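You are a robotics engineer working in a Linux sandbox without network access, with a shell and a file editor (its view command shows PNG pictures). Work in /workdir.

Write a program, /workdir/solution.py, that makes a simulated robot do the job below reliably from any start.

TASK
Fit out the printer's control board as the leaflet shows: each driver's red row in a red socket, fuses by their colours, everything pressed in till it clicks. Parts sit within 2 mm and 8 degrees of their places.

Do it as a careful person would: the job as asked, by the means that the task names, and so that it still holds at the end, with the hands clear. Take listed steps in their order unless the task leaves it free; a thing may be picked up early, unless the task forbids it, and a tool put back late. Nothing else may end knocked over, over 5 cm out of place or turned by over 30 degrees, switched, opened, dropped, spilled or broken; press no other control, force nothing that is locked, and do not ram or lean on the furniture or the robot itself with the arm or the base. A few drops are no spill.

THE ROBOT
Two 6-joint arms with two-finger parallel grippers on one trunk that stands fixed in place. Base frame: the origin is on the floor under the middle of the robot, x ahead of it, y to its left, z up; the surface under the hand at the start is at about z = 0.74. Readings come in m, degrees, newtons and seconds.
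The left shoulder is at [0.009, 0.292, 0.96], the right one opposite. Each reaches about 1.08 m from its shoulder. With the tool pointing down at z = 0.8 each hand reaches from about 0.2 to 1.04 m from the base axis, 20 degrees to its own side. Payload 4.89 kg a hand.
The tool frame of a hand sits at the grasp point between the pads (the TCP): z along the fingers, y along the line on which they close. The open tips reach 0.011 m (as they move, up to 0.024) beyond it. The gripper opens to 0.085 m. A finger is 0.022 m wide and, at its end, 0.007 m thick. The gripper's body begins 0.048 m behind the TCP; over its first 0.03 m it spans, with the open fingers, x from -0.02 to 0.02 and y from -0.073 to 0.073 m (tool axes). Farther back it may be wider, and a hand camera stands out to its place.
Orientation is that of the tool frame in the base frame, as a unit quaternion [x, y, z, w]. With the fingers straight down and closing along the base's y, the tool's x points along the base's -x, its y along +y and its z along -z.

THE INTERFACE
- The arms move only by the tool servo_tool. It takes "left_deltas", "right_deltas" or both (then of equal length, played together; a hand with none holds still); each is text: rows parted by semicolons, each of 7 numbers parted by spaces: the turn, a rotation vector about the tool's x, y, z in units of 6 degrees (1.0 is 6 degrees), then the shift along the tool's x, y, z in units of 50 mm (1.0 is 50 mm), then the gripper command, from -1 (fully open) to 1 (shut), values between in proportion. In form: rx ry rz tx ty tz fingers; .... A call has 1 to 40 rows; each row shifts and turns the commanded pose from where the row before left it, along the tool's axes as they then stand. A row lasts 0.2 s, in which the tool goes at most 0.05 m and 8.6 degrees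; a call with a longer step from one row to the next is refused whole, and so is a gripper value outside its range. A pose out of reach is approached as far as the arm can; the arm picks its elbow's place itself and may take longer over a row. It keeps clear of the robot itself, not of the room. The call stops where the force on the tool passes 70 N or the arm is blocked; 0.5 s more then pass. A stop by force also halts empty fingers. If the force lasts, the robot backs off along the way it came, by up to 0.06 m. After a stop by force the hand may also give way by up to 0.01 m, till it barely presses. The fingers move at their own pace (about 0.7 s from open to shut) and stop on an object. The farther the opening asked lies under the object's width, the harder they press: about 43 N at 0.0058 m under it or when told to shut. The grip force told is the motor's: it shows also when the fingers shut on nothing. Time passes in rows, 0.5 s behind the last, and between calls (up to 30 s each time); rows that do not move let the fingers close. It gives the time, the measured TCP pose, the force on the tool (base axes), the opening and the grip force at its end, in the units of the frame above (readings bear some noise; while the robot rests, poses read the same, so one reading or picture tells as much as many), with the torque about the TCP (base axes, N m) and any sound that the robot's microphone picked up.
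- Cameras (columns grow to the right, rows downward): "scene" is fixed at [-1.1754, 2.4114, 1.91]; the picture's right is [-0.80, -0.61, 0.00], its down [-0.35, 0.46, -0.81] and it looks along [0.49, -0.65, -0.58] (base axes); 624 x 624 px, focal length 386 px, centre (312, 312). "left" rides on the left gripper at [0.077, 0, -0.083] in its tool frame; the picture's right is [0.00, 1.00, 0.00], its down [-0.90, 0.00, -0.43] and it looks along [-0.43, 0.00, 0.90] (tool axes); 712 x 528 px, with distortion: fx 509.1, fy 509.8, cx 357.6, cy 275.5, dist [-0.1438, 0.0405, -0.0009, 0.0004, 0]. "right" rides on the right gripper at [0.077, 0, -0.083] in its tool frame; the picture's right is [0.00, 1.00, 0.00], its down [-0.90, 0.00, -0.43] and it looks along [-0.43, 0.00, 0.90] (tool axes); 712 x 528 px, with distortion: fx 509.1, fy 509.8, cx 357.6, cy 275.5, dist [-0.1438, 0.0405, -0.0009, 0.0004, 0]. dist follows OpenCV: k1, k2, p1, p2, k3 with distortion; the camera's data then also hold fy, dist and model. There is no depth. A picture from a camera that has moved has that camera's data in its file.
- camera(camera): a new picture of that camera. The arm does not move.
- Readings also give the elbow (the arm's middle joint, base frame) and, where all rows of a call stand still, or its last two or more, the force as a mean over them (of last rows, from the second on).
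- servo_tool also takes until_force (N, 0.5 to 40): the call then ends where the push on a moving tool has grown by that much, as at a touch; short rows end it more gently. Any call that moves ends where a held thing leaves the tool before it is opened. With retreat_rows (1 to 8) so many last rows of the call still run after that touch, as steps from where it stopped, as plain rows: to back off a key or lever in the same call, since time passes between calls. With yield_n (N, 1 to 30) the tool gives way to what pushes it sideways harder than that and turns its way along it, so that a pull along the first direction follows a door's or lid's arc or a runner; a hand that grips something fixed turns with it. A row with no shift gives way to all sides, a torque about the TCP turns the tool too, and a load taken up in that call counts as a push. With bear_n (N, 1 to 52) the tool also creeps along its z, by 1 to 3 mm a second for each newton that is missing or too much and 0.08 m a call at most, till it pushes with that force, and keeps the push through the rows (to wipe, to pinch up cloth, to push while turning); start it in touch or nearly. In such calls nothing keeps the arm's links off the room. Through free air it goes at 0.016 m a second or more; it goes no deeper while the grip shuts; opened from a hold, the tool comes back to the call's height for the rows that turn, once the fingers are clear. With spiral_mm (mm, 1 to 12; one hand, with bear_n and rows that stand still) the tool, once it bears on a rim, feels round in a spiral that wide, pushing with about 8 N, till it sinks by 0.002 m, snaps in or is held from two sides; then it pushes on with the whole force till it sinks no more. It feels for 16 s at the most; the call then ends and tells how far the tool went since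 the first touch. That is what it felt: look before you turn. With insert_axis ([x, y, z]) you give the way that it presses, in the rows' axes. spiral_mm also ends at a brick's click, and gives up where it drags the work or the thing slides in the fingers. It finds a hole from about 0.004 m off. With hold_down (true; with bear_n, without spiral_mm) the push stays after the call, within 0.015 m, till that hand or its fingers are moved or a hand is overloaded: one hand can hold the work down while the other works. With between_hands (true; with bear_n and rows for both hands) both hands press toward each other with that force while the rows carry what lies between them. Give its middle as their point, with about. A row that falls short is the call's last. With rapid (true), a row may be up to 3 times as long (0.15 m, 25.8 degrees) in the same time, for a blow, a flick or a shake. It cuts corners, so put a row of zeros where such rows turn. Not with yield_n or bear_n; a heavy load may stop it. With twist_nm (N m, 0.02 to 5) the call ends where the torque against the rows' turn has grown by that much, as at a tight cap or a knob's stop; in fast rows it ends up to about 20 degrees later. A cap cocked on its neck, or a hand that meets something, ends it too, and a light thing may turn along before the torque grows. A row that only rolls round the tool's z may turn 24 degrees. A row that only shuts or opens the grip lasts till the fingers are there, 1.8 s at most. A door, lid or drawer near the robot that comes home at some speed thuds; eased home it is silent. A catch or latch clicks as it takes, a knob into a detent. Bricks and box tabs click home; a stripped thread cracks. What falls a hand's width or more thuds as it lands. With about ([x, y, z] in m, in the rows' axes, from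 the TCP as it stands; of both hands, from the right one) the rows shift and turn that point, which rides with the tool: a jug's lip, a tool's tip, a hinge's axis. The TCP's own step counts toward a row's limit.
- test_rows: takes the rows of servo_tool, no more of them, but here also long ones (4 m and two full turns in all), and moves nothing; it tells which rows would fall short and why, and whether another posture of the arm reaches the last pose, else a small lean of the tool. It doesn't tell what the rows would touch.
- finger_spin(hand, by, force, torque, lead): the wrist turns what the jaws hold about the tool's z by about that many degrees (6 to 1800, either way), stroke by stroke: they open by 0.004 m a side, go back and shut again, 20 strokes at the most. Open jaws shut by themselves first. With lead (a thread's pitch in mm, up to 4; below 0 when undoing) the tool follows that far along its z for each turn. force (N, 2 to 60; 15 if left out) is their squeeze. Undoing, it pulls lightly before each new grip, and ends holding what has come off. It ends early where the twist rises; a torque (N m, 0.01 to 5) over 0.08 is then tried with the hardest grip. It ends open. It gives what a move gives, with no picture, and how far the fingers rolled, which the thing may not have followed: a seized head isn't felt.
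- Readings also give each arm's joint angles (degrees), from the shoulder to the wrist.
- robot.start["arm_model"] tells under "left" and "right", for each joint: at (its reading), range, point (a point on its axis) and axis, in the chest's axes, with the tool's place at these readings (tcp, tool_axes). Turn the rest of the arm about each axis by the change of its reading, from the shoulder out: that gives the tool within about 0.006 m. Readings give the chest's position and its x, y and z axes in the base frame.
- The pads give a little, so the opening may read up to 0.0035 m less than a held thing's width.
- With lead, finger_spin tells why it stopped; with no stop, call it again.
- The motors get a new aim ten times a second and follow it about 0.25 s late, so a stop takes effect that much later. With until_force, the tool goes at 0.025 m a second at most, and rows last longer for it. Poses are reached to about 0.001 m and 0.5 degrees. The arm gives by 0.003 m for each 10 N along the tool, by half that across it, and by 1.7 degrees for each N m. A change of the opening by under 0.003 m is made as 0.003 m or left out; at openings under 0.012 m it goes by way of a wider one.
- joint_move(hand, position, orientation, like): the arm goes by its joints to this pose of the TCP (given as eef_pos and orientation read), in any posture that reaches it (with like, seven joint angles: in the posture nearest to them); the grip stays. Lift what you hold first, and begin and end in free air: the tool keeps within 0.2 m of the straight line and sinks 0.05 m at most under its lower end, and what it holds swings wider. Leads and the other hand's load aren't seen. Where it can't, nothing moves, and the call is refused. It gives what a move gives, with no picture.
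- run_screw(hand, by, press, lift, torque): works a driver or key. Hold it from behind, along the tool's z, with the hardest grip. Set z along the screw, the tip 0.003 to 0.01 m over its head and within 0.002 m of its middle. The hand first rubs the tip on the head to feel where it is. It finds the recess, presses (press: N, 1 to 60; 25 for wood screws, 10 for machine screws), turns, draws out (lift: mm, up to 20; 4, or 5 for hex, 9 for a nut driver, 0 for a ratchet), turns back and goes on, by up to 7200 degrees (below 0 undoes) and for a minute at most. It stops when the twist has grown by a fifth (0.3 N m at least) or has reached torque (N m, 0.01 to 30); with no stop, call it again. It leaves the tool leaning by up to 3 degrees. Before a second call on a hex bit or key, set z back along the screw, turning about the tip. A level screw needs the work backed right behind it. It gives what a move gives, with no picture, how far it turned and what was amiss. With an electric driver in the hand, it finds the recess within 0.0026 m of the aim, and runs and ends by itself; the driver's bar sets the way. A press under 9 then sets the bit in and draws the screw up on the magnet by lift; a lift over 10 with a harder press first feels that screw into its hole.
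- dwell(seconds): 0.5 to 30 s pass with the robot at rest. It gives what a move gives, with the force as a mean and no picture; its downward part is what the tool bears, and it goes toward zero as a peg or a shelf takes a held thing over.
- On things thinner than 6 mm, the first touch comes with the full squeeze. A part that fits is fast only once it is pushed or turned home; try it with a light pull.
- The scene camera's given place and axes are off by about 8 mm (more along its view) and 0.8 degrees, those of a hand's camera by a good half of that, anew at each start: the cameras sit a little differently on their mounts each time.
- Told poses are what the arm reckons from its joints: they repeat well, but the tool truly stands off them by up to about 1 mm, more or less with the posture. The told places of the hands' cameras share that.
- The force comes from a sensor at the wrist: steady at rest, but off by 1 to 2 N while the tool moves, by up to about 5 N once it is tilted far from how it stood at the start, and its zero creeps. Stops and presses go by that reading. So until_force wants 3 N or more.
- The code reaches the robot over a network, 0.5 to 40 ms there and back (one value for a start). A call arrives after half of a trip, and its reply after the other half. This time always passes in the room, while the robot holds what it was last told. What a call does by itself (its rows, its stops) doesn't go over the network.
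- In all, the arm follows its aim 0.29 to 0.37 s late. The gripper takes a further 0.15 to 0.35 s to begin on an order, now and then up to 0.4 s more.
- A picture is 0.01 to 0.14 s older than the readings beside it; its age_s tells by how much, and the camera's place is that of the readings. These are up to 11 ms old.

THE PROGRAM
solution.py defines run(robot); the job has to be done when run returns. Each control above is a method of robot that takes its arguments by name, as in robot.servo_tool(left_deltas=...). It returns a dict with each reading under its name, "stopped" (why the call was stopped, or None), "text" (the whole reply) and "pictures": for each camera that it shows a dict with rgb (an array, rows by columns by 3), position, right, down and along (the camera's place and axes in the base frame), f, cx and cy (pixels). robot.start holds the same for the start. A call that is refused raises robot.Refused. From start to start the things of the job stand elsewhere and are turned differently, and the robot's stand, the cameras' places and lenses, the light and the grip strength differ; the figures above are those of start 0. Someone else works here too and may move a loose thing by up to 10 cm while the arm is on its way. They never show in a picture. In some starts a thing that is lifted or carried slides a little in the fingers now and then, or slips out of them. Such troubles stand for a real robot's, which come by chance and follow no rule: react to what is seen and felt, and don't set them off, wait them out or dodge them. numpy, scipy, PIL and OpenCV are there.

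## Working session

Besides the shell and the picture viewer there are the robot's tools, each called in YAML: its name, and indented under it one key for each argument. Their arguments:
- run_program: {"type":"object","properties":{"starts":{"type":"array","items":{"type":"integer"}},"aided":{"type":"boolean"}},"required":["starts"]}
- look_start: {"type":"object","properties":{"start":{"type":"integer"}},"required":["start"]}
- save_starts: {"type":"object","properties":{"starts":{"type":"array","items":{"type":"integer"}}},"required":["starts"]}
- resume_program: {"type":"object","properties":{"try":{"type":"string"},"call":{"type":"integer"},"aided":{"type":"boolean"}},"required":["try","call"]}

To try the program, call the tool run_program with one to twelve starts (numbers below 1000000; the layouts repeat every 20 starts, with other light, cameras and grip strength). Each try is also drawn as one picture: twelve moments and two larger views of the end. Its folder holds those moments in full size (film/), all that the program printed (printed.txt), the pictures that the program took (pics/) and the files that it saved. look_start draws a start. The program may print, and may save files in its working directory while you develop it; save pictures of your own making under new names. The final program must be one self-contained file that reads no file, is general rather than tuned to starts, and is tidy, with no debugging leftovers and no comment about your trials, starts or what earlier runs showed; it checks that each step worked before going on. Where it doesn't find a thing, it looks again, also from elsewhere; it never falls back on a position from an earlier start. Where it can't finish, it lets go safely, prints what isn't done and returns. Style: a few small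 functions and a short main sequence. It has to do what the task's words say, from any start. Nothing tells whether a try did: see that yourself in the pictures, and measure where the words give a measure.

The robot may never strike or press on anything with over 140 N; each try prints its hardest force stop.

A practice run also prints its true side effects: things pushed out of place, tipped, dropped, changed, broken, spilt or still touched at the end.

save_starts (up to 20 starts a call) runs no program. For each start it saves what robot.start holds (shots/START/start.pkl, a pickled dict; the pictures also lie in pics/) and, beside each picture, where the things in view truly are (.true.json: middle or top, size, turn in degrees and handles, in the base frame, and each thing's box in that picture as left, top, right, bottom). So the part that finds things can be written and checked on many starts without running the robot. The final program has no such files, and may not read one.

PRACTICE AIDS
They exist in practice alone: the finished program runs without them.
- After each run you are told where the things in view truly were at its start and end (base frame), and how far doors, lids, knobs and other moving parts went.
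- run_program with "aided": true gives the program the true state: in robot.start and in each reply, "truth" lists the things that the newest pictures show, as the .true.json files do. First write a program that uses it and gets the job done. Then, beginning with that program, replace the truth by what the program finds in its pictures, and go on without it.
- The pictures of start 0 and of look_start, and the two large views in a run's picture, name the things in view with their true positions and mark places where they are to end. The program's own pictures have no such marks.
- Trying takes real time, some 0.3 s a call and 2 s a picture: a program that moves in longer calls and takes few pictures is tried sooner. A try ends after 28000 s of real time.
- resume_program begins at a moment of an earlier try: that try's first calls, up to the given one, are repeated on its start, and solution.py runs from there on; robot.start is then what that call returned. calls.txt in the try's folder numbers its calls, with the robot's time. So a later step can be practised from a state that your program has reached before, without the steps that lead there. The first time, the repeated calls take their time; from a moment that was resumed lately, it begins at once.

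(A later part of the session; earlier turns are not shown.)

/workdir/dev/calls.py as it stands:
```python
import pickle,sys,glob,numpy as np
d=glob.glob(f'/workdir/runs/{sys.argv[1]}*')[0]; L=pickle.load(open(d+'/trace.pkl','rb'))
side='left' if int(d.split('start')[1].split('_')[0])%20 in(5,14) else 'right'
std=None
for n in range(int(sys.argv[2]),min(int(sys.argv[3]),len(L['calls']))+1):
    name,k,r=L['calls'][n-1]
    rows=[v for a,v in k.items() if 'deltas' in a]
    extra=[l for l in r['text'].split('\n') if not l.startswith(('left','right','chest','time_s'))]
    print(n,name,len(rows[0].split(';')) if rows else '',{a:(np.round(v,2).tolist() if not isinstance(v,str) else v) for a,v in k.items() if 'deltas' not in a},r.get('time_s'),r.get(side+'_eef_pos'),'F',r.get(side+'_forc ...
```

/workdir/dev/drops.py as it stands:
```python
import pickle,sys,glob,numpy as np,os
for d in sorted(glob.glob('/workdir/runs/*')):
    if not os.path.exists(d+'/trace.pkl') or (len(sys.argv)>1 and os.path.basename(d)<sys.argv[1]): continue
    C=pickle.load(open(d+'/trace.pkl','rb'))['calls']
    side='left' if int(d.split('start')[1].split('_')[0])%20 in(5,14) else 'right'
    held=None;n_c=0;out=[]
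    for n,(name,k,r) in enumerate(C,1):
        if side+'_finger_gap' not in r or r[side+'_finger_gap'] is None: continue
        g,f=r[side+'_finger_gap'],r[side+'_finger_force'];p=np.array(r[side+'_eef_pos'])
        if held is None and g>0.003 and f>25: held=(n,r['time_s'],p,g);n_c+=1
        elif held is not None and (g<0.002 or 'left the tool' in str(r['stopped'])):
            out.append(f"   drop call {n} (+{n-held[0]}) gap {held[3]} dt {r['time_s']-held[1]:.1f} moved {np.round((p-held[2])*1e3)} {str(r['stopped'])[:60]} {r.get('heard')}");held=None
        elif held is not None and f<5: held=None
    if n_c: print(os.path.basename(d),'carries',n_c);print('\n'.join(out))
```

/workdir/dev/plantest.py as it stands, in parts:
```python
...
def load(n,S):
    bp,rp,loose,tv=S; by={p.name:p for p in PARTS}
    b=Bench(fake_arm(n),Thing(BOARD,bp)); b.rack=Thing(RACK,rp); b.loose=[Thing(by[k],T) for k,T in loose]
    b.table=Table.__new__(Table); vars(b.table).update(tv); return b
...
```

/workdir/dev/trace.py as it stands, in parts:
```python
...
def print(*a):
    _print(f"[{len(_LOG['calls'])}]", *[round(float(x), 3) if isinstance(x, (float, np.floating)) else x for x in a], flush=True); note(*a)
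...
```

run_program:
  starts: [2,7,5,9]
  aided: true

```text
start 2: the program ran to its end; ended at 1467 s after 690 calls; force stops 0; side effects: none; picture: runs/020_start2/film.png
truly, at the start (base frame, m): control unit middle [0.832, -0.26, 0.786], turned -90.0 degrees; stepper driver middle [0.733, -0.242, 0.747], turned 122.0 degrees; stepper driver middle [0.67, -0.104, 0.747], turned 142.0 degrees; stepper driver middle [0.737, -0.165, 0.747], turned 76.0 degrees; stepper driver middle [0.707, -0.023, 0.751], turned -27.0 degrees; stepper driver middle [0.918, -0.125, 0.747], turned -161.0 degrees; red fuse middle [0.845, -0.526, 0.742], turned -109.0 degrees; blue fuse middle [0.694, -0.37, 0.742], turned -70.0 degrees; yellow fuse middle [0.759, -0.491, 0.742], turned 128.0 degrees; relay middle [0.934, -0.22, 0.748], turned 20.0 degrees; terminal plug middle [0.94, -0.361, 0.746], turned -29.0 degrees; terminal plug middle [0.778, -0.613, 0.746], turned -130.0 degrees; fan mount middle [0.67, -0.24, 0.747], turned -83.0 degrees; fuse rack middle [0.802, -0.42, 0.745], turned -90.0 degrees
truly, at the end (base frame, m): control unit middle [0.833, -0.26, 0.786], turned -90.0 degrees; stepper driver middle [0.853, -0.316, 0.807], turned -90.0 degrees; stepper driver middle [0.852, -0.204, 0.807], turned -90.0 degrees; stepper driver middle [0.853, -0.26, 0.807], turned -90.0 degrees; stepper driver middle [0.853, -0.288, 0.807], turned -90.0 degrees; stepper driver middle [0.852, -0.232, 0.807], turned -90.0 degrees; red fuse middle [0.808, -0.186, 0.805], turned 90.0 degrees; blue fuse middle [0.808, -0.212, 0.805], turned -90.0 degrees; yellow fuse middle [0.808, -0.238, 0.805], turned -90.0 degrees; relay middle [0.805, -0.272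, 0.811], turned -90.0 degrees; terminal plug middle [0.8, -0.302, 0.805], turned -90.0 degrees; terminal plug middle [0.801, -0.332, 0.805], turned -90.0 degrees; fan mount middle [0.853, -0.26, 0.833], turned -90.0 degrees; fuse rack middle [0.802, -0.42, 0.745], turned -90.0 degrees; control board leaflet middle [1.098, -0.353, 0.873], turned -87.0 degrees; red tape gun middle [0.816, 0.109, 0.769], turned 10.0 degrees
truly, parts that move: shipping carton left bottom flap turns from 90 (shut) to 0 (open) degrees: 0 at the start, 0 to 0 on the way, 0 at the end; shipping carton right bottom flap turns from 90 (shut) to 0 (open) degrees: -0 at the start, -0 to -0 on the way, -0 at the end; shipping carton right wall turns from 90 (shut) to 0 (open) degrees: 2 at the start, 2 to 2 on the way, 2 at the end; shipping carton back bottom flap turns from 90 (shut) to 0 (open) degrees: 0 at the start, 0 to 0 on the way, 0 at the end; shipping carton back wall turns from 90 (shut) to 0 (open) degrees: 178 at the start, 178 to 178 on the way, 178 at the end; shipping carton right top flap turns from 90 (shut) to 0 (open) degrees: -0 at the start, -0 to -0 on the way, -0 at the end; shipping carton back top flap turns from 90 (shut) to 0 (open) degrees: 0 at the start, 0 to 0 on the way, 0 at the end
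[312] red fuse: it is not in the fingers
[690] Finished.
[690] cpu 176.534

start 7: the program ran to its end; ended at 1753 s after 822 calls; force stops 0; side effects: cb driver4 on the floor; picture: runs/020_start7/film.png
truly, at the start (base frame, m): control unit middle [0.85, -0.171, 0.786], turned 76.0 degrees; stepper driver middle [0.696, -0.007, 0.747], turned -124.0 degrees; stepper driver middle [0.739, 0.007, 0.747], turned 94.0 degrees; stepper driver middle [0.794, -0.018, 0.747], turned -120.0 degrees; stepper driver middle [0.83, 0.056, 0.747], turned -73.0 degrees; stepper driver middle [0.947, 0.003, 0.747], turned 138.0 degrees; red fuse middle [0.854, -0.404, 0.742], turned -14.0 degrees; blue fuse middle [0.685, -0.339, 0.742], turned 97.0 degrees; yellow fuse middle [0.796, -0.414, 0.742], turned 9.0 degrees; relay middle [0.908, -0.391, 0.748], turned 47.0 degrees; terminal plug middle [0.936, -0.342, 0.746], turned 3.0 degrees; terminal plug middle [0.721, -0.427, 0.746], turned 70.0 degrees; fan mount middle [0.669, -0.174, 0.747], turned -99.0 degrees; red tape gun middle [0.816, 0.209, 0.769], turned 10.0 degrees
truly, at the end (base frame, m): control unit middle [0.85, -0.171, 0.786], turned 76.0 degrees; stepper driver middle [0.824, -0.193, 0.807], turned 76.0 degrees; stepper driver middle [0.838, -0.139, 0.807], turned 76.0 degrees; stepper driver middle [0.831, -0.166, 0.807], turned 75.0 degrees; stepper driver middle [0.817, -0.22, 0.807], turned 76.0 degrees; stepper driver middle [0.212, -0.247, 0.007], turned 40.0 degrees; red fuse middle [0.856, -0.249, 0.805], turned -104.0 degrees; blue fuse middle [0.863, -0.224, 0.805], turned 76.0 degrees; yellow fuse middle [0.869, -0.199, 0.805], turned 76.0 degrees; relay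 middle [0.88, -0.166, 0.81], turned 75.0 degrees; terminal plug middle [0.9, -0.109, 0.805], turned 76.0 degrees; terminal plug middle [0.892, -0.138, 0.805], turned 76.0 degrees; fan mount middle [0.831, -0.166, 0.833], turned 76.0 degrees; fuse rack middle [0.802, -0.32, 0.745], turned -90.0 degrees; control board leaflet middle [1.108, -0.098, 0.873], turned -89.0 degrees; red tape gun middle [0.816, 0.209, 0.769], turned 10.0 degrees
truly, parts that move: shipping carton back bottom flap turns from 90 (shut) to 0 (open) degrees: 0 at the start, 0 to 0 on the way, 0 at the end; shipping carton right bottom flap turns from 90 (shut) to 0 (open) degrees: -0 at the start, -0 to -0 on the way, -0 at the end; shipping carton right wall turns from 90 (shut) to 0 (open) degrees: 2 at the start, 2 to 2 on the way, 2 at the end; shipping carton back top flap turns from 90 (shut) to 0 (open) degrees: 0 at the start, 0 to 0 on the way, 0 at the end; shipping carton right top flap turns from 90 (shut) to 0 (open) degrees: -0 at the start, -0 to -0 on the way, -0 at the end
[74] driver: it is not in the fingers
[112] driver: it is not in the fingers
[164] driver: the fingers met something above it
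[392] driver: it is not to be seen
[420] driver: it is not to be seen
[452] driver: it is not to be seen
[483] driver: it is not to be seen
[484] Not done: driver
[822] Finished.
[822] cpu 273.124

start 5: the program ran to its end; ended at 1863 s after 879 calls; force stops 0; side effects: none; picture: runs/020_start5/film.png
truly, at the start (base frame, m): control unit middle [0.684, 0.521, 0.786], turned 96.0 degrees; stepper driver middle [0.558, 0.428, 0.747], turned -113.0 degrees; stepper driver middle [0.42, 0.495, 0.747], turned 52.0 degrees; stepper driver middle [0.523, 0.598, 0.747], turned 34.0 degrees; stepper driver middle [0.457, 0.642, 0.747], turned -99.0 degrees; stepper driver middle [0.596, 0.67, 0.747], turned 88.0 degrees; red fuse middle [0.863, 0.464, 0.742], turned -43.0 degrees; blue fuse middle [0.74, 0.36, 0.745], turned -131.0 degrees; yellow fuse middle [0.842, 0.345, 0.742], turned -135.0 degrees; terminal plug middle [0.631, 0.363, 0.746], turned 172.0 degrees; terminal plug middle [0.817, 0.278, 0.746], turned -116.0 degrees; fan mount middle [0.528, 0.363, 0.747], turned 145.0 degrees; red tape gun middle [0.394, 0.76, 0.769], turned 55.0 degrees; control board leaflet middle [0.775, 0.789, 0.873], turned -45.0 degrees; fuse rack middle [0.758, 0.376, 0.745], turned -45.0 degrees
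truly, at the end (base frame, m): control unit middle [0.683, 0.521, 0.786], turned 96.0 degrees; red fuse middle [0.717, 0.45, 0.805], turned 96.0 degrees; blue fuse middle [0.714, 0.476, 0.805], turned 96.0 degrees; yellow fuse middle [0.711, 0.502, 0.805], turned 96.0 degrees; relay middle [0.709, 0.536, 0.81], turned 96.0 degrees; terminal plug middle [0.708, 0.596, 0.805], turned 96.0 degrees; terminal plug middle [0.711, 0.566, 0.805], turned 97.0 degrees; fan mount middle [0.664, 0.519, 0.833], turned 96.0 degrees; fuse rack middle [0.758, 0.376, 0.745], turned -45.0 degrees; red tape gun middle [0.394, 0.76, 0.769], turned 55.0 degrees; control board leaflet middle [0.775, 0.789, 0.873], turned -45.0 degrees; motor shaft middle [0.432, -0.805, 0.809], turned to -0.0 degrees (shut 0.0, open 360.0); double gear middle [0.566, -0.651, 0.751], turned -135.0 degrees; double gear middle [0.502, -0.714, 0.751], turned -135.0 degrees; output gear middle [0.566, -0.778, 0.76], turned -135.0 degrees; gearbox frame middle [0.392, -0.845, 0.8], turned -135.0 degrees
truly, parts that move: shipping carton back top flap turns from 90 (shut) to 0 (open) degrees: 0 at the start, 0 to 0 on the way, 0 at the end; shipping carton right bottom flap turns from 90 (shut) to 0 (open) degrees: -0 at the start, -0 to -0 on the way, -0 at the end; shipping carton back bottom flap turns from 90 (shut) to 0 (open) degrees: 0 at the start, 0 to 0 on the way, 0 at the end; shipping carton right top flap turns from 90 (shut) to 0 (open) degrees: -0 at the start, -0 to -0 on the way, -0 at the end; shipping carton right wall turns from 90 (shut) to 0 (open) degrees: 2 at the start, 2 to 2 on the way, 2 at the end; shipping carton back wall turns from 90 (shut) to 0 (open) degrees: 178 at the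 start, 178 to 178 on the way, 178 at the end; motor shaft turns from 0 (shut) to 360 (open) degrees: -0 at the start, -0 to -0 on the way, -0 at the end
[158] driver: it is not in the fingers
[286] driver: it has shifted in the fingers
[625] plug: it has shifted in the fingers
[675] plug: it has shifted in the fingers
[738] plug: it has shifted in the fingers
[879] Finished.
[879] cpu 276.668

start 9: the program ran to its end; ended at 2257 s after 1025 calls; force stops 0; side effects: none; picture: runs/020_start9/film.png
truly, at the start (base frame, m): control unit middle [0.871, -0.145, 0.786], turned 88.0 degrees; stepper driver middle [0.731, -0.167, 0.747], turned -68.0 degrees; stepper driver middle [0.837, 0.01, 0.747], turned 37.0 degrees; stepper driver middle [0.671, -0.098, 0.747], turned -25.0 degrees; stepper driver middle [0.95, 0.068, 0.747], turned 162.0 degrees; stepper driver middle [0.899, 0.027, 0.747], turned 10.0 degrees; red fuse middle [0.743, -0.226, 0.742], turned 137.0 degrees; blue fuse middle [0.736, -0.44, 0.742], turned 142.0 degrees; yellow fuse middle [0.794, -0.298, 0.745], turned 157.0 degrees; relay middle [0.921, -0.304, 0.748], turned -78.0 degrees; terminal plug middle [0.786, -0.485, 0.746], turned -101.0 degrees; terminal plug middle [0.89, -0.412, 0.746], turned -75.0 degrees; fan mount middle [0.667, -0.301, 0.747], turned -93.0 degrees; fuse rack middle [0.802, -0.32, 0.745], turned -90.0 degrees; red tape gun middle [0.816, 0.209, 0.769], turned 10.0 degrees
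truly, at the end (base frame, m): control unit middle [0.872, -0.145, 0.786], turned 88.0 degrees; stepper driver middle [0.85, -0.201, 0.807], turned 89.0 degrees; stepper driver middle [0.719, -0.08, 0.751], turned 19.0 degrees; stepper driver middle [0.853, -0.117, 0.807], turned 88.0 degrees; stepper driver middle [0.851, -0.173, 0.807], turned 88.0 degrees; stepper driver middle [0.852, -0.145, 0.807], turned 88.0 degrees; red fuse middle [0.895, -0.22, 0.805], turned 88.0 degrees; blue fuse middle [0.896, -0.194, 0.805], turned 88.0 degrees; yellow fuse middle [0.896, -0.168, 0.805], turned 88.0 degrees; relay middle [0.899, -0.134, 0.811], turned 88.0 degrees; terminal plug middle [0.89, -0.412, 0.746], turned -75.0 degrees; fan mount middle [0.852, -0.145, 0.833], turned 88.0 degrees; fuse rack middle [0.802, -0.32, 0.745], turned -90.0 degrees; control board leaflet middle [1.115, -0.213, 0.873], turned -80.0 degrees; red tape gun middle [0.816, 0.209, 0.769], turned 10.0 degrees; shipping carton left bottom flap middle [0.7, 0.625, 0.748], turned to 0.0 degrees (shut 90.0, open 0.0)
truly, parts that move: shipping carton left bottom flap turns from 90 (shut) to 0 (open) degrees: 0 at the start, 0 to 0 on the way, 0 at the end; shipping carton back bottom flap turns from 90 (shut) to 0 (open) degrees: 0 at the start, 0 to 0 on the way, 0 at the end; shipping carton back wall turns from 90 (shut) to 0 (open) degrees: 178 at the start, 178 to 178 on the way, 178 at the end; shipping carton right bottom flap turns from 90 (shut) to 0 (open) degrees: -0 at the start, -0 to -0 on the way, -0 at the end; shipping carton right wall turns from 90 (shut) to 0 (open) degrees: 2 at the start, 2 to 2 on the way, 2 at the end; shipping carton back top flap turns from 90 (shut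) to 0 (open) degrees: 0 at the start, 0 to 0 on the way, 0 at the end; shipping carton right top flap turns from 90 (shut) to 0 (open) degrees: -0 at the start, -0 to -0 on the way, -0 at the end
[128] driver: it is not in the fingers
[341] driver: it is not to be seen
[378] driver: it is not to be seen
[406] driver: it is not to be seen
[434] driver: it is not to be seen
[435] Not done: driver
[552] yellow fuse: it is not in the fingers
[646] relay: it is not in the fingers
[742] plug: the fingers met something above it
[782] plug: the fingers met something above it
[822] plug: the fingers met something above it
[860] plug: the fingers met something above it
[861] Not done: plug
[869] plug: the fingers met something above it
[907] plug: the fingers met something above it
[947] plug: the fingers met something above it
[985] plug: the fingers met something above it
[986] Not done: plug
[1025] Finished.
[1025] cpu 422.664
```

```bash
cd /workdir; ls runs | tail -4
```

```text
020_start2
020_start5
020_start7
020_start9
```

```bash
cd /workdir; cp -r src bak/src_020; for r in 2 7 5 9; do echo start $r; grep -h "checkpoint\|touch\|\] rim\|\] bear\|snap\|pressed" runs/020_start$r/notes.txt | awk '/checkpoint/{p=$4} !/checkpoint/{print p, $0}' | grep -v "^driver.*touch\|^driver.*pressed" | sed 's/None//; s/  */ /g' | cut -c1-135 | awk '/snap/&&/press /{printf "   SNAP %s\n",$4; next} {print}' | head -48; done | head -150
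```

```text
start 2
driver [95] bear [ 0.07 0.33 -6.21] [ 0.22 -0.28 -0.02] [-1.2 0.2 6.4] 14.1 [([0.852, -0.204, 0.808], -90.0, 0)]
   SNAP 24
driver [154] bear [-0.2 0.29 -5.84] [0.36 0.1 0.48] [-0.8 0.8 6.5] 14.1 [([0.852, -0.232, 0.808], -90.0, 0)]
   SNAP 32
driver [216] bear [-0.29 0.36 -5.73] [-0.16 0.15 0.1 ] [-0.7 -0.1 5.9] 14.1 [([0.852, -0.26, 0.808], -90.0, 0)]
   SNAP 32
driver [246] bear [-0.1 0.58 -5.63] [-0.06 0.04 0.25] [-1.8 0.7 6.1] 14.1 [([0.852, -0.288, 0.808], -90.0, 0)]
   SNAP 32
driver [295] bear [-0.28 0.15 -5.51] [0.26 0.29 0.17] [-0.7 0.4 6.1] 14.1 [([0.852, -0.316, 0.808], -90.0, 1)]
   SNAP 24
red [375] rim [ 0.03 4.74 -0.2 ] [ 0.42 0.45 -0.19] [-0.1 -0.2 1.1] 18.9 [([0.812, -0.187, 0.811], 90.0, 0)]
red [382] touch [-0.7 -0.03 -0.32] [-0.06 -0.19 -0.15] [0. 0. 0.9] 18.9 [([0.807, -0.186, 0.811], 90.0, 0)]
red [383] bear [-0.56 0.09 -0.7 ] [ 0.18 -0.27 -0.13] [0.9 1.1 5.2] 18.9 [([0.807, -0.186, 0.811], 90.0, 0)]
   SNAP 32
red [388] pressed [-0.53 0.5 -6.94] [ 0.18 -0.11 -0.13] [2.4 1. 1.8] 18.9 [([0.807, -0.186, 0.805], 90.0, 0)]
blue [426] rim [ 0.35 4.65 -0.25] [-0.06 -0.14 -0.03] [-0.8 0.7 0.9] 18.9 [([0.812, -0.213, 0.811], -90.0, 2)]
blue [431] touch [-0.4 0.04 -0.87] [-0.14 -0.05 -0.12] [-0.3 1.7 1.1] 18.9 [([0.808, -0.212, 0.811], -90.0, 2)]
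blue [432] bear [-0.35 0.19 -1.25] [-0.21 -0.14 -0.21] [-2.2 1.2 6.2] 18.9 [([0.808, -0.212, 0.81], -90.0, 2)]
   SNAP 40
blue [438] pressed [-0.89 -0.15 -8.53] [ 0.01 -0.22 -0.03] [-3.1 2.4 3.5] 18.9 [([0.807, -0.212, 0.805], -90.0, 1)]
yellow [477] rim [-0.35 4.54 -0.12] [-0.05 -0.05 0.04] [-0.6 1.1 0.2] 18.9 [([0.813, -0.238, 0.811], -90.0, 1)]
yellow [485] touch [-0.32 0.12 -1.05] [-0.26 -0.02 -0.45] [0.1 1. 1.1] 18.9 [([0.808, -0.238, 0.811], -91.0, 1)]
yellow [486] bear [-0.36 0.17 -1.33] [-0.19 -0.1 -0.37] [-0.9 0.7 5.9] 18.9 [([0.808, -0.238, 0.81], -90.0, 1)]
   SNAP 32
yellow [491] pressed [-0.37 -0.04 -7.13] [-0.19 -0.1 -0.28] [-0.9 1.5 2.8] 18.9 [([0.807, -0.238, 0.805], -90.0, 0)]
relay [529] rim [ 4.01 -0.28 -4.67] [ 0.01 -0.28 -0.32] [0. 0.4 1.2] 22.1 [([0.802, -0.277, 0.818], -91.0, 3)]
relay [537] touch [-0.33 0.53 -5.33] [0.04 0.34 0.03] [-0.1 0.2 1.5] 22.1 [([0.803, -0.272, 0.817], -90.0, 3)]
relay [538] bear [-0.41 0.5 -5.34] [0.15 0.46 0.02] [0. 1.6 6.8] 22.1 [([0.803, -0.272, 0.817], -90.0, 3)]
   SNAP 32
relay [543] pressed [ -0.44 1.7 -11.53] [ 0.04 -0.13 -0.05] [5.3 1.5 1.1] 22.1 [([0.804, -0.272, 0.811], -90.0, 3)]
plug [581] rim [-0.83 -4.31 -0.32] [-0.24 -0.15 0.32] [ 0.2 -0.2 1.3] 11.2 [([0.797, -0.301, 0.813], -90.0, 1)]
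plug [590] touch [ 0.11 -0.59 -1.05] [ 0.07 0.16 -0.1 ] [-0.2 0.3 0.9] 11.2 [([0.8, -0.302, 0.812], -90.0, 1)]
plug [591] bear [ 0. -0.49 -1.25] [ 0.07 0.16 -0.1 ] [-1.8 -0.1 6.1] 11.2 [([0.8, -0.302, 0.812], -90.0, 1)]
   SNAP 24
plug [595] pressed [ 0.05 -0.65 -7.95] [-0.01 0.07 -0.1 ] [ 0.3 -0.4 2.8] 11.2 [([0.8, -0.302, 0.805], -90.0, 1)]
plug [635] rim [ 0.5 -4.54 -0.74] [ 0. -0.01 0.08] [0.1 0.2 1.4] 11.2 [([0.797, -0.332, 0.813], -90.0, 1)]
plug [643] touch [-0.19 -0.57 0.03] [-0.11 -0.01 0.09] [-0.6 -0.2 0.8] 11.2 [([0.801, -0.332, 0.813], -90.0, 1)]
plug [644] bear [-0.08 -0.67 -1.07] [-0.11 -0.18 0.09] [-1.5 -0.1 6.1] 11.2 [([0.801, -0.332, 0.812], -90.0, 1)]
   SNAP 24
plug [648] pressed [-0.04 -0.72 -8.27] [-0.03 -0.1 0.09] [-0.3 0.1 3.4] 11.2 [([0.801, -0.332, 0.805], -90.0, 1)]
fan [675] touch [-0.17 -0.33 -4.85] [-0.18 -0.01 0.31] [-0.2 0.4 2.8] 40.0 [([0.853, -0.26, 0.835], -90.0, 1)]
fan [676] bear [-0.47 -0.41 -5.44] [0.06 0.39 0.31] [ 0.1 -0.4 5.1] 40.0 [([0.853, -0.26, 0.834], -90.0, 0)]
   SNAP 32
fan [681] pressed [-0.11 -0.49 -6.95] [-0.1 0.07 0.31] [ 0.1 -2.3 1.9] 40.0 [([0.853, -0.26, 0.833], -90.0, 0)]
start 7
driver [233] bear [-0.05 -0.45 -5. ] [-0.19 0.11 0.08] [-0.9 0.2 6.2] 13.9 [([0.817, -0.221, 0.808], 76.0, 0)]
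   SNAP 24
driver [278] bear [-0.1 -0.48 -5.48] [-0.36 -0.11 0.36] [1.4 0. 5.7] 13.9 [([0.824, -0.193, 0.808], 76.0, 0)]
   SNAP 24
driver [324] bear [ 0.25 -0.85 -5.55] [-0.53 0.06 0.14] [-0.4 0.5 6.3] 13.9 [([0.831, -0.166, 0.808], 75.0, 1)]
   SNAP 24
driver [384] bear [ 0.25 -0.58 -5.87] [-0.2 0.27 0.17] [-0.7 0.8 6.3] 13.9 [([0.838, -0.139, 0.808], 76.0, 0)]
   SNAP 32
red [520] rim [ 0.4 4.57 -1.29] [0.11 0.02 0.08] [-0.4 -0.1 0.7] 18.9 [([0.852, -0.247, 0.811], -105.0, 2)]
red [530] touch [ 0.21 -0.19 -1.48] [-0.25 0.15 -0.15] [0.4 0.1 0.1] 18.9 [([0.856, -0.249, 0.81], -105.0, 1)]
red [531] bear [ 0.25 -0.21 -2.04] [ 0.19 -0.04 -0.12] [-0.6 -0.4 5.7] 18.9 [([0.856, -0.249, 0.809], -105.0, 2)]
   SNAP 16
red [534] pressed [ 0.17 -0.52 -6.14] [-0.23 -0.01 -0.15] [ 2.6 -0.1 2.2] 18.9 [([0.856, -0.249, 0.805], -105.0, 1)]
blue [573] rim [ 0.59 4.9 -1.48] [-0.21 0.25 -0.27] [-0.7 0.6 1.3] 18.9 [([0.858, -0.221, 0.812], 75.0, 1)]
blue [579] touch [ 0.21 0.25 -1.08] [-0.22 0.05 -0.02] [-0.3 0.5 1.2] 18.9 [([0.862, -0.224, 0.811], 75.0, 1)]
blue [580] bear [ 0.18 0.21 -1.07] [-0.13 -0.02 -0.01] [-1.8 0.5 6.6] 18.9 [([0.862, -0.224, 0.811], 75.0, 1)]
   SNAP 24
blue [584] pressed [ 0.38 -0.19 -6.75] [-0.04 -0.09 -0. ] [-1.4 0.8 3.3] 18.9 [([0.863, -0.224, 0.805], 75.0, 0)]
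yellow [623] rim [-0.03 4.08 -1.97] [ 0.13 0.27 -0.01] [-1.2 0.9 1.6] 18.9 [([0.866, -0.196, 0.812], 75.0, 1)]
yellow [629] touch [ 0.1 -0.63 -0.92] [ 0.18 0.07 -0.05] [-0.3 1.1 1.1] 18.9 [([0.87, -0.199, 0.811], 75.0, 1)]
yellow [630] bear [ 0.12 -0.61 -0.89] [ 0.2 -0.09 -0.05] [-1.5 0.5 6.5] 18.9 [([0.87, -0.199, 0.811], 75.0, 1)]
   SNAP 32
yellow [635] pressed [ 0.37 -0.08 -7.5 ] [ 0.27 -0. -0.04] [-1.5 0.6 1.6] 18.9 [([0.869, -0.199, 0.805], 75.0, 0)]
relay [673] rim [ 3.65 -0.37 -1.12] [0.17 0.02 0.02] [-0.4 0.7 1.4] 22.0 [([0.879, -0.163, 0.818], 75.0, 0)]
relay [678] touch [ 0.25 -0.65 -1.45] [-0.02 0.07 -0. ] [-0.1 0.5 1.6] 22.0 [([0.879, -0.166, 0.817], 75.0, 0)]
relay [679] bear [ 0.25 -0.71 -1.43] [-0.13 0.06 -0. ] [-1.6 0.2 6.4] 22.0 [([0.879, -0.166, 0.817], 75.0, 0)]
   SNAP 40
relay [685] pressed [ 0.36 -0.99 -8.47] [-0.59 -0. 0. ] [2.2 0.7 2.1] 22.0 [([0.88, -0.166, 0.81], 75.0, 1)]
plug [724] rim [-0.72 -4.36 1.44] [-0.29 0.15 0.03] [-0.9 0.5 1.3] 11.2 [([0.896, -0.139, 0.813], 76.0, 0)]
plug [729] touch [ 0.37 -0.06 -1.86] [-0.31 -0.3 0.11] [-0.8 0.7 0.7] 11.2 [([0.892, -0.139, 0.811], 76.0, 0)]
plug [730] bear [ 0.49 -0.14 -2.16] [-0.31 -0.3 0.11] [-1.7 0.6 5.2] 11.2 [([0.892, -0.139, 0.811], 76.0, 0)]
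   SNAP 24
plug [734] pressed [ 0.71 -0.24 -8.17] [-0.33 -0.14 0.11] [-1.1 0.4 3. ] 11.2 [([0.892, -0.138, 0.805], 76.0, 0)]
plug [773] rim [-0.13 -4.46 0.07] [-0.17 0.05 0.07] [-0.7 0.7 1.1] 11.5 [([0.903, -0.111, 0.813], 76.0, 4)]
plug [781] touch [-0.18 -1.13 -1.23] [-0.13 0.01 -0.05] [0.1 0.2 1.7] 11.5 [([0.9, -0.11, 0.812], 76.0, 3)]
plug [782] bear [-0.31 -1.07 -1.33] [-0.29 -0.01 -0.05] [1.7 0. 6.1] 11.5 [([0.9, -0.11, 0.812], 76.0, 3)]
   SNAP 24
plug [786] pressed [ 0.46 -0.86 -8.13] [-0.45 -0.04 -0.05] [3.2 0.7 1.9] 11.2 [([0.9, -0.109, 0.805], 76.0, 2)]
fan [808] touch [ 0.38 0.54 -2.85] [-0.16 -0.04 0.02] [-0.4 0.7 -0.4] 40.0 [([0.831, -0.167, 0.838], 76.0, 1)]
fan [809] bear [ 0.64 0.57 -6.25] [-0.25 0.03 0.02] [-0.5 4. 3.5] 40.0 [([0.831, -0.167, 0.834], 76.0, 1)]
   SNAP 24
fan [813] pressed [ 0.58 0.62 -8.05] [-0.35 0.1 -0.05] [-3. 3.4 2. ] 40.0 [([0.831, -0.166, 0.833], 76.0, 0)]
start 5
driver [78] bear [ 0.31 -0.21 -5.73] [-0.01 0.03 0.04] [2.2 0.7 4.2] 14.1 [([0.67, 0.463, 0.808], 96.0, 0)]
   SNAP 24
driver [124] bear [ 0.35 -0.56 -5.77] [-0.2 -0.06 -0.19] [1.6 0.7 6.7] 14.1 [([0.667, 0.491, 0.808], 96.0, 0)]
   SNAP 32
driver [227] bear [ 0.27 -0.78 -5.56] [-0.3 0.07 -0.15] [ 2.7 -0.1 4.3] 14.1 [([0.664, 0.519, 0.808], 96.0, 1)]
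   SNAP 32
driver [276] bear [ -0.11 0.37 -14.34] [-0.29 0.02 0.2 ] [-1.9 -0.1 7.8] 14.1 [([0.661, 0.537, 0.81], 96.0, 8)]
driver [348] bear [ 0.52 -0.51 -5.93] [-0.14 -0.48 0.31] [ 1.6 -0.2 6.5] 14.1 [([0.661, 0.547, 0.808], 96.0, 1)]
   SNAP 24
driver [376] bear [ 0.45 -1.01 -3.51] [-0.56 0.08 -0. ] [3.5 0.9 5.8] 14.1 [([0.658, 0.574, 0.811], 96.0, 1)]
   SNAP 32
red [421] rim [-0.2 4.82 -0.69] [-0.29 -0.09 -0.11] [ 0.7 -0.2 1.1] 18.9 [([0.711, 0.45, 0.811], 96.0, 0)]
red [427] touch [ 0.02 -0.38 -1.8 ] [ 0.21 0.23 -0.04] [1. 0.2 0.6] 18.9 [([0.716, 0.45, 0.81], 96.0, 1)]
red [428] bear [-0.19 -0.66 -2.66] [ 0.2 0.07 -0.04] [ 0.1 -0.2 4.8] 18.9 [([0.716, 0.45, 0.809], 96.0, 1)]
   SNAP 24
red [432] pressed [ 0.07 -0.56 -6.88] [ 0.12 0.16 -0.05] [ 0.7 -0.2 2.2] 18.9 [([0.716, 0.45, 0.805], 96.0, 0)]
blue [471] rim [ 0.16 4.01 -0.92] [ 0.3 -0.05 -0.18] [ 1. -0.2 1. ] 18.9 [([0.709, 0.476, 0.811], 96.0, 0)]
blue [481] touch [-0.22 -0.57 -0.63] [-0.26 0.32 -0.14] [1.4 0.4 0.1] 18.9 [([0.714, 0.476, 0.811], 96.0, 1)]
blue [482] bear [-0.03 -0.71 -1.26] [ 0.12 0.04 -0.02] [3.2 0. 3.9] 18.9 [([0.714, 0.476, 0.81], 96.0, 0)]
   SNAP 32
blue [487] pressed [-0.06 -0.34 -7.46] [0.11 0.05 0.06] [ 0.7 -0.2 3. ] 18.9 [([0.714, 0.476, 0.805], 96.0, 0)]
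yellow [526] rim [ 0.44 3.8 -0.58] [ 0.1 0.11 -0.28] [1.3 0.4 0.5] 18.9 [([0.706, 0.502, 0.811], 96.0, 0)]
yellow [532] touch [ 0.09 -0.63 -0.68] [-0. -0.02 -0.1 ] [1. 0.3 0.8] 18.9 [([0.711, 0.502, 0.811], 96.0, 0)]
yellow [533] bear [ 0. -0.72 -0.84] [-0.01 -0.18 -0.11] [0.3 0.3 6.5] 18.9 [([0.711, 0.502, 0.811], 96.0, 0)]
   SNAP 32
yellow [538] pressed [ 0.17 -0.68 -6.75] [ 0.23 -0.11 -0.08] [0.7 0.4 3.1] 18.9 [([0.711, 0.502, 0.805], 96.0, 0)]
relay [576] rim [ 3.86 -0.31 0.24] [-0.44 -0.32 -0.06] [ 0.4 -0.5 0.3] 22.1 [([0.709, 0.539, 0.818], 97.0, 0)]
relay [586] touch [-0.17 -0.02 -0.92] [ 0.08 -0.19 -0.04] [ 1.3 -0.7 0.4] 22.1 [([0.709, 0.536, 0.817], 97.0, 0)]
relay [587] bear [-0.17 -0.15 -1.08] [-0.15 -0.18 -0.04] [-0.4 -0.7 5.9] 22.1 [([0.709, 0.536, 0.816], 96.0, 0)]
   SNAP 32
relay [592] pressed [ 0.07 -0.86 -7.51] [-0.51 -0.27 -0.02] [ 2.9 -0.4 1.8] 22.1 [([0.709, 0.536, 0.81], 96.0, 0)]
plug [791] rim [-0.46 -3.65 -0.54] [0.16 0.15 0.06] [0.6 0.4 1.3] 11.1 [([0.714, 0.566, 0.813], 97.0, 0)]
plug [801] touch [ 0.74 -0.23 -1.84] [0.24 0.04 0.06] [0.4 0.3 1. ] 11.1 [([0.711, 0.566, 0.811], 97.0, 0)]
plug [802] bear [ 0.73 -0.34 -1.95] [0.08 0.05 0.06] [-0.7 0.2 6.7] 11.1 [([0.711, 0.566, 0.811], 97.0, 0)]
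   SNAP 24
plug [806] pressed [ 0.5 -0.49 -7.84] [0.24 0.04 0.06] [0.9 0. 0.7] 11.1 [([0.711, 0.566, 0.805], 97.0, 0)]
plug [828] rim [ 0.23 -3.37 -1.16] [ 0.37 -0.1 -0.01] [0.9 1. 0.7] 11.5 [([0.711, 0.595, 0.813], 96.0, 3)]
plug [834] touch [ 0.57 0.03 -2.9 ] [ 0.28 -0.09 0.04] [ 0.9 1.7 -0.1] 11.1 [([0.708, 0.595, 0.812], 96.0, 2)]
plug [835] bear [ 0.56 -0.07 -3. ] [ 0.28 -0.09 0.04] [-0.8 1.2 6.2] 11.1 [([0.708, 0.595, 0.812], 96.0, 2)]
   SNAP 24
plug [839] pressed [ 0.93 -0.43 -9.7 ] [-0.04 -0.07 0.03] [1.4 3.3 1.4] 11.1 [([0.708, 0.596, 0.805], 96.0, 1)]
fan [863] touch [-0.06 0.21 -6.07] [-0.13 0.28 0.1 ] [0.7 0.7 1. ] 39.9 [([0.664, 0.518, 0.834], 96.0, 0)]
fan [864] bear [ 0.03 0.1 -6.07] [-0.13 0.28 -0.07] [-0.8 0.4 7.4] 39.9 [([0.664, 0.519, 0.834], 96.0, 0)]
   SNAP 40
fan [870] pressed [ 0.17 0.39 -7.27] [-0.13 0.28 -0.07] [1. 0.8 1.4] 39.9 [([0.664, 0.519, 0.833], 96.0, 0)]
start 9
driver [78] bear [ 0.51 0.52 -4.44] [ 0.24 -0.19 0.27] [-1.5 0.1 6.1] 14.0 [([0.85, -0.201, 0.808], 89.0, 1)]
   SNAP 16
driver [211] bear [ 0.79 1.07 -3.37] [-0.07 -0.21 0.24] [-3.7 0.9 5.7] 14.0 [([0.851, -0.173, 0.811], 88.0, 0)]
   SNAP 16
driver [270] bear [ 0.61 0.22 -1.82] [ 0.07 -0.01 -0.13] [-4.4 0.2 5.4] 14.0 [([0.853, -0.145, 0.812], 88.0, 1)]
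driver [278] bear [-0.18 0.84 -3.43] [ 0.2 0.19 -0.09] [-5.6 -1.3 6.6] 14.0 [([0.852, -0.145, 0.808], 88.0, 0)]
   SNAP 32
driver [327] bear [ 0.57 0.43 -2.54] [-0. 0.22 -0.09] [-1.4 -0.5 5.6] 14.0 [([0.853, -0.117, 0.812], 88.0, 1)]
driver [334] bear [-0.14 0.51 -3.45] [ 0.05 -0.32 -0.04] [-3.2 0.6 2.4] 14.0 [([0.853, -0.117, 0.808], 88.0, 1)]
   SNAP 24
red [470] rim [-0.64 3.96 -0.61] [ 0.09 -0.15 -0.08] [0.8 0.5 1.1] 18.7 [([0.891, -0.222, 0.812], 88.0, 1)]
red [478] touch [ 0.26 0.05 -0.8 ] [-0.08 -0.32 -0.18] [ 0.7 -0.3 1.8] 18.7 [([0.895, -0.22, 0.811], 88.0, 1)]
red [479] bear [ 0.36 -0.04 -0.8 ] [ 0.08 -0.32 -0.09] [-0.2 0.2 6.1] 18.7 [([0.895, -0.22, 0.811], 88.0, 1)]
   SNAP 32
red [484] pressed [ 0.38 0.23 -8.02] [ 0.16 -0.23 -0.16] [-1.3 0. 2.9] 18.7 [([0.895, -0.22, 0.805], 88.0, 1)]
```

```bash
cd /workdir; python3 dev/drops.py 020; awk -F'[][]' '$2>40 && $2<230' runs/020_start7/notes.txt | grep -v "steer\|\] part [0-9.]* [^d]\|\] board\|\] rack\|press" | cut -c1-190 | head -60
```

```text
020_start2 carries 25

020_start5 carries 27

020_start7 carries 25
   drop call 74 (+2) gap 0.0205 dt 3.8 moved [ -0.  -0. 106.] stopped in row 11 (right hand): the held thing left the tool None
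020_start9 carries 23
   drop call 128 (+3) gap 0.014 dt 4.6 moved [ 61. -56.  89.] stopped in row 7 (right hand): the held thing left the tool; None
   drop call 646 (+2) gap 0.022 dt 3.2 moved [-0.  1. 78.] stopped in row 9 (right hand): the held thing left the tool; None
[46] part 1.124 driver [947.12   3.49 747.27] tilt 102.3 xz 0.98 yz 0.00 yaw 137.6 low -0.1
[46] part 1.113 driver [696.28  -7.42 747.39] tilt 102.3 xz 0.98 yz -0.00 yaw -125.1 low 0.1
[46] part 1.107 driver [794.36 -18.03 747.3 ] tilt 101.8 xz 0.98 yz -0.00 yaw -120.1 low -0.1
[46] part 1.063 driver [829.91  56.29 747.39] tilt 102.1 xz 0.98 yz -0.00 yaw -73.4 low 0.1
[46] part 1.031 driver [738.54   7.26 747.37] tilt 100.6 xz 0.98 yz -0.01 yaw 93.0 low -0.1
[46] == checkpoint driver
[53] inspect 0.979 driver [947.07   4.43 747.67] tilt 102.3 xz 0.98 yz -0.00 yaw 137.7 low 0.3 [-0.06  0.93  0.4 ]
[53] plan 25.211 28.325 18.005 18.0 driver [665.77  85.13 747.33] tilt 102.0 xz 0.98 yz 0.00 yaw -179.9 low 0.0
[55] lower [-0.15 -1.23 -1.19] [0.6 0.2 1.5] None
[57] closed 23.2 28.325 [-0.3 -0.7  4.2] [-0.05 -1.53 -0.19] 41.8
[60] lower [-0.09 -0.    3.02] [-0.5 -0.7  0.4] stopped in row 28 (right hand): the force on the tool changed by as much as was 
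[63] == checkpoint driver
[69] inspect 1.063 driver [665.37  83.88 748.27] tilt 102.1 xz 0.98 yz -0.00 yaw 164.5 low 0.9 [-0.39 -1.24  0.94]
[69] plan 11.167 20.3 78.116 24.0 driver [665.77  85.13 751.5 ] tilt 0.0 xz 0.00 yz 0.00 yaw 0.1 low 0.0
[71] lower [0.19 0.09 0.13] [-0.6 -0.5  2.7] None
[73] closed 20.5 20.3 [-0.7 -0.4  3.8] [0.09 0.09 0.13] 42.1
[74] driver: it is not in the fingers
[102] part 1.172 driver [737.18   7.02 747.35] tilt 102.5 xz 0.98 yz 0.01 yaw 94.7 low -0.1
[102] part 1.073 driver [695.48 -10.86 747.24] tilt 102.1 xz 0.98 yz 0.00 yaw -125.9 low -0.1
[102] part 1.059 driver [794.91 -19.75 747.35] tilt 101.6 xz 0.98 yz -0.01 yaw -119.7 low -0.1
[102] part 1.019 driver [829.73  54.92 747.34] tilt 101.4 xz 0.98 yz -0.01 yaw -73.2 low -0.1
[102] == checkpoint driver
[108] inspect 1.122 driver [738.99   7.25 749.17] tilt 102.4 xz 0.98 yz -0.00 yaw 94.3 low 1.8 [1.81 0.22 1.81]
[108] plan 11.289 20.3 24.381 78.0 driver [667.88  77.39 751.5 ] tilt 0.0 xz 0.00 yz 0.00 yaw 179.6 low 0.0
[110] lower [-0.5  -0.71 -0.18] [-0.8  1.2  1.2] stopped in row 29 (right hand): the force on the tool changed by as much as was 
[112] closed 0.0 20.3 [-0.6  1.2  0.9] [-0.5  -0.71 -0.18] 32.4
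[112] driver: it is not in the fingers
[140] part 1.148 driver [794.68 -18.77 747.14] tilt 101.2 xz 0.98 yz -0.00 yaw -119.4 low -0.3
[140] part 1.103 driver [828.1   55.98 747.26] tilt 101.8 xz 0.98 yz 0.00 yaw -73.5 low -0.1
[140] part 1.089 driver [722.82  76.5  747.23] tilt 103.0 xz 0.97 yz 0.01 yaw 66.0 low -0.3
[140] part 1.031 driver [695.24  -9.79 747.21] tilt 101.2 xz 0.98 yz -0.00 yaw -124.8 low -0.2
[140] == checkpoint driver
[146] inspect 1.103 driver [794.37 -17.38 746.8 ] tilt 101.6 xz 0.98 yz -0.00 yaw -119.9 low -0.6 [-0.32  1.39 -0.35]
[146] plan 17.269 20.3 0.407 0.0 driver [ 666.81 -491.02  747.33] tilt 102.0 xz 0.98 yz 0.00 yaw -179.9 low 0.0
[148] lower [-0.38 -0.37  0.14] [-0.3  0.8  0.2] None
[150] closed 20.5 20.3 [-0.4  1.   0.4] [-0.38 -0.37  0.14] 41.7
[153] lower [ 1.47 -0.69  5.13] [0.1 0.3 0.6] stopped in row 16 (right hand): the force on the tool changed by as much as was 
[156] == checkpoint driver
[162] inspect 1.148 driver [ 669.49 -492.56  746.61] tilt 102.3 xz 0.98 yz -0.00 yaw -180.0 low -0.7 [ 2.68 -1.54 -0.72]
[162] plan 11.296 20.3 75.294 27.0 driver [ 666.81 -491.02  751.5 ] tilt 0.0 xz 0.00 yz 0.00 yaw 0.1 low 0.0
[164] lower [ 0.7  -1.57 97.18] [-0.2 -0.6 -0.4] stopped in row 7 (right hand): the arm was blocked (forearm on something outside
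[164] driver: the fingers met something above it
[192] part 1.106 driver [829.51  54.84 747.19] tilt 101.2 xz 0.98 yz -0.00 yaw -73.2 low -0.2
[192] part 1.084 driver [695.55  -8.86 747.36] tilt 101.2 xz 0.98 yz -0.01 yaw -124.4 low -0.1
[192] part 1.074 driver [ 668.81 -494.49  747.42] tilt 102.0 xz 0.98 yz -0.01 yaw 179.5 low 0.0
[192] part 1.038 driver [723.44  76.31 747.4 ] tilt 102.2 xz 0.98 yz -0.00 yaw 65.9 low 0.1
[192] == checkpoint driver
[198] inspect 1.009 driver [828.96  56.73 749.2 ] tilt 101.7 xz 0.98 yz 0.00 yaw -73.1 low 1.8 [-0.55  1.89  2.  ]
[198] plan 11.221 20.3 23.688 78.0 driver [667.57  46.73 751.5 ] tilt 0.0 xz 0.00 yz 0.00 yaw 179.6 low 0.0
[200] lower [-1.15 -0.96 -0.16] [-0.3 -0.2 -0.7] None
[202] closed 20.5 20.3 [-0.8 -0.4 -0.3] [-1.15 -0.96  0.04] 42.0
[205] lower [0.74 0.53 5.67] [-0.2 -0.7  1. ] stopped in row 22 (right hand): the force on the tool changed by as much as was 
[208] == checkpoint driver
[214] inspect 1.096 driver [670.59  47.27 750.09] tilt 0.5 xz -0.01 yz 0.00 yaw 179.5 low -1.5 [ 3.02  0.54 -1.41]
[214] plan 0.285 14.0 0.408 0.092 driver [ 817.03 -220.51  806.01] tilt 0.1 xz -0.00 yz -0.00 yaw 75.9 low 54.5
[216] lower [ 1.16 -0.17 -0.51] [-0.5  0.9  0.3] None
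[218] closed 13.9 14.0 [-0.5  0.8  0.6] [ 1.16 -0.17 -0.41] 42.2
[222] sight held [-0.16  0.   -0.12] [-0.03 -0.03  0.05] 0.578 board [-0.24  0.6   1.66] 793.6 -0.128 0.608
[223] lower [ 1.46  0.07 -1.05] [-0.3  0.4  0.5] None
[225] sight held [0.02 0.   0.02] [-0.03 -0.01  0.05] 0.608 board [-0.1   0.57  0.03] 793.7 0.03 0.6
```

```bash
cd /workdir; python3 dev/calls.py 020_start7 163 165 400 | cut -c1-420; python3 dev/calls.py 020_start9 740 743 400 | cut -c1-420; grep -h "plan\|inspect" runs/020_start9/notes.txt | tail -12 | cut -c1-200; python3 - <<'P'
import pickle
L=pickle.load(open('runs/020_start7/trace.pkl','rb'))
r=L['calls'][163][2]; print({k:v for k,v in r.items() if k.startswith('right')})
P
ls runs/020_start7/film runs/020_start9/film; ls shots/7/pics
```

```text
163 servo_tool 19 {} 403.6 [0.6515, -0.4943, 0.8643] F [0.2, -0.8, 0.0] gap 0.0276 0.1 [] []
164 servo_tool 29 {'until_force': 4} 406.2 [0.6513, -0.4941, 0.8552] F [-0.2, -0.6, -0.4] gap 0.0276 0.1 ['the right forearm leant on something, up to 27 N', 'stops so far: 1', 'stopped in row 7 (right hand): the arm was blocked (forearm on something outside); the commanded pose is now the measured one'] ['the right forearm leant on something, up to 27 N', 'stops so far']
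165 servo_tool 5 {} 407.8 [0.6512, -0.4943, 0.8669] F [-0.3, -0.6, -0.2] gap 0.0276 0.1 ['stops so far: 1'] ['stops so far']
740 camera  {'camera': 'right'} None None F None gap None None ['taken'] ['taken']
741 servo_tool 13 {} 1575.2 [0.8727, -0.417, 0.8687] F [-0.4, -0.2, 1.1] gap 0.0275 0.0 [] []
742 servo_tool 29 {'until_force': 4} 1580.7 [0.8749, -0.4187, 0.7973] F [0.1, -1.2, 1.1] gap 0.0275 0.1 ['the right forearm leant on something, up to 105 N', 'hardest press of base, trunk or arm so far: 104 N', 'stops so far: 1', 'stopped in row 21 (right hand): the arm was blocked (forearm on something outside); the commanded pose is now the measured one'] ['the right forearm leant on something, up to 105 N', 'harde
743 servo_tool 8 {} 1582.9 [0.8753, -0.4188, 0.8683] F [-0.5, -1.1, 0.8] gap 0.0275 0.0 ['hardest press of base, trunk or arm so far: 104 N', 'stops so far: 1'] ['hardest press of base, trunk or arm so far', 'stops so far']
[858] inspect 1.317 plug [ 890.62 -411.97  746.8 ] tilt 90.2 xz 0.00 yz 1.00 yaw -164.9 low 1.1 [-0.66 -0.65  1.15]
[858] plan 9.014 20.4 63.196 27.0 plug [ 668.67 -142.57  751.05] tilt 0.0 xz 0.00 yz 0.00 yaw 0.0 low 0.0
[867] inspect 1.245 plug [ 890.56 -412.18  745.9 ] tilt 90.0 xz 0.00 yz 1.00 yaw -164.6 low 0.3 [-0.05 -0.21  0.25]
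[867] plan 9.649 20.4 62.994 27.0 plug [ 668.67 -142.57  751.05] tilt 0.0 xz 0.00 yz 0.00 yaw 0.0 low 0.0
[905] inspect 1.173 plug [ 890.62 -412.15  746.1 ] tilt 90.0 xz 0.00 yz 1.00 yaw -164.9 low 0.5 [-0.86 -0.25  0.23]
[905] plan 9.648 20.4 63.025 27.0 plug [ 668.46 -128.62  751.05] tilt 0.0 xz 0.00 yz 0.00 yaw 0.0 low 0.0
[945] inspect 1.261 plug [ 890.56 -412.07  746.03] tilt 90.0 xz 0.00 yz 1.00 yaw -165.0 low 0.4 [-1.56  0.38  0.45]
[945] plan 9.647 20.4 62.977 27.0 plug [ 668.5  -141.78  751.05] tilt 0.0 xz 0.00 yz 0.00 yaw 0.0 low 0.0
[983] inspect 1.309 plug [ 890.76 -412.21  746.1 ] tilt 90.1 xz 0.00 yz 1.00 yaw -164.9 low 0.4 [-0.79 -0.78  0.46]
[983] plan 9.649 20.4 63.109 27.0 plug [ 668.48 -138.58  751.05] tilt 0.0 xz 0.00 yz 0.00 yaw 0.0 low 0.0
[992] inspect 1.113 fan mount [ 667.28 -301.59  748.87] tilt 0.2 xz 0.00 yz 0.00 yaw -92.7 low 1.5 [-0.14 -0.18  0.95]
[992] plan 0.721 40.0 0.165 0.092 fan mount [ 852.42 -144.98  834.05] tilt 0.1 xz 0.00 yz -0.00 yaw 88.2 low 86.7
{'right_eef_pos': [0.6513, -0.4941, 0.8552], 'right_orientation': [-0.005, 0.792, -0.001, 0.611], 'right_force': [-0.2, -0.6, -0.4], 'right_wrist_torque': [0.07, -0.03, -0.02], 'right_finger_gap': 0.0276, 'right_finger_force': 0.1, 'right_joint angles': [-33.5, 53.7, 0.0, 131.1, 257.4, 57.5, -10.1], 'right_elbow': [0.3499, -0.6029, 1.2118], "right joints allow a turn about the tool's z of": [180.0, -160.0]}
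runs/020_start7/film:
00_0s.png
01_46s.png
02_94s.png
03_171s.png
04_257s.png
05_386s.png
06_607s.png
07_833s.png
08_1103s.png
09_1291s.png
10_1515s.png
11_1753s.png

runs/020_start9/film:
00_0s.png
01_51s.png
02_137s.png
03_199s.png
04_319s.png
05_515s.png
06_803s.png
07_1054s.png
08_1309s.png
09_1531s.png
10_1884s.png
11_2257s.png
000_left.json
000_left.png
000_left.true.json
000_right.json
000_right.png
000_right.true.json
000_scene.json
000_scene.png
000_scene.true.json
```

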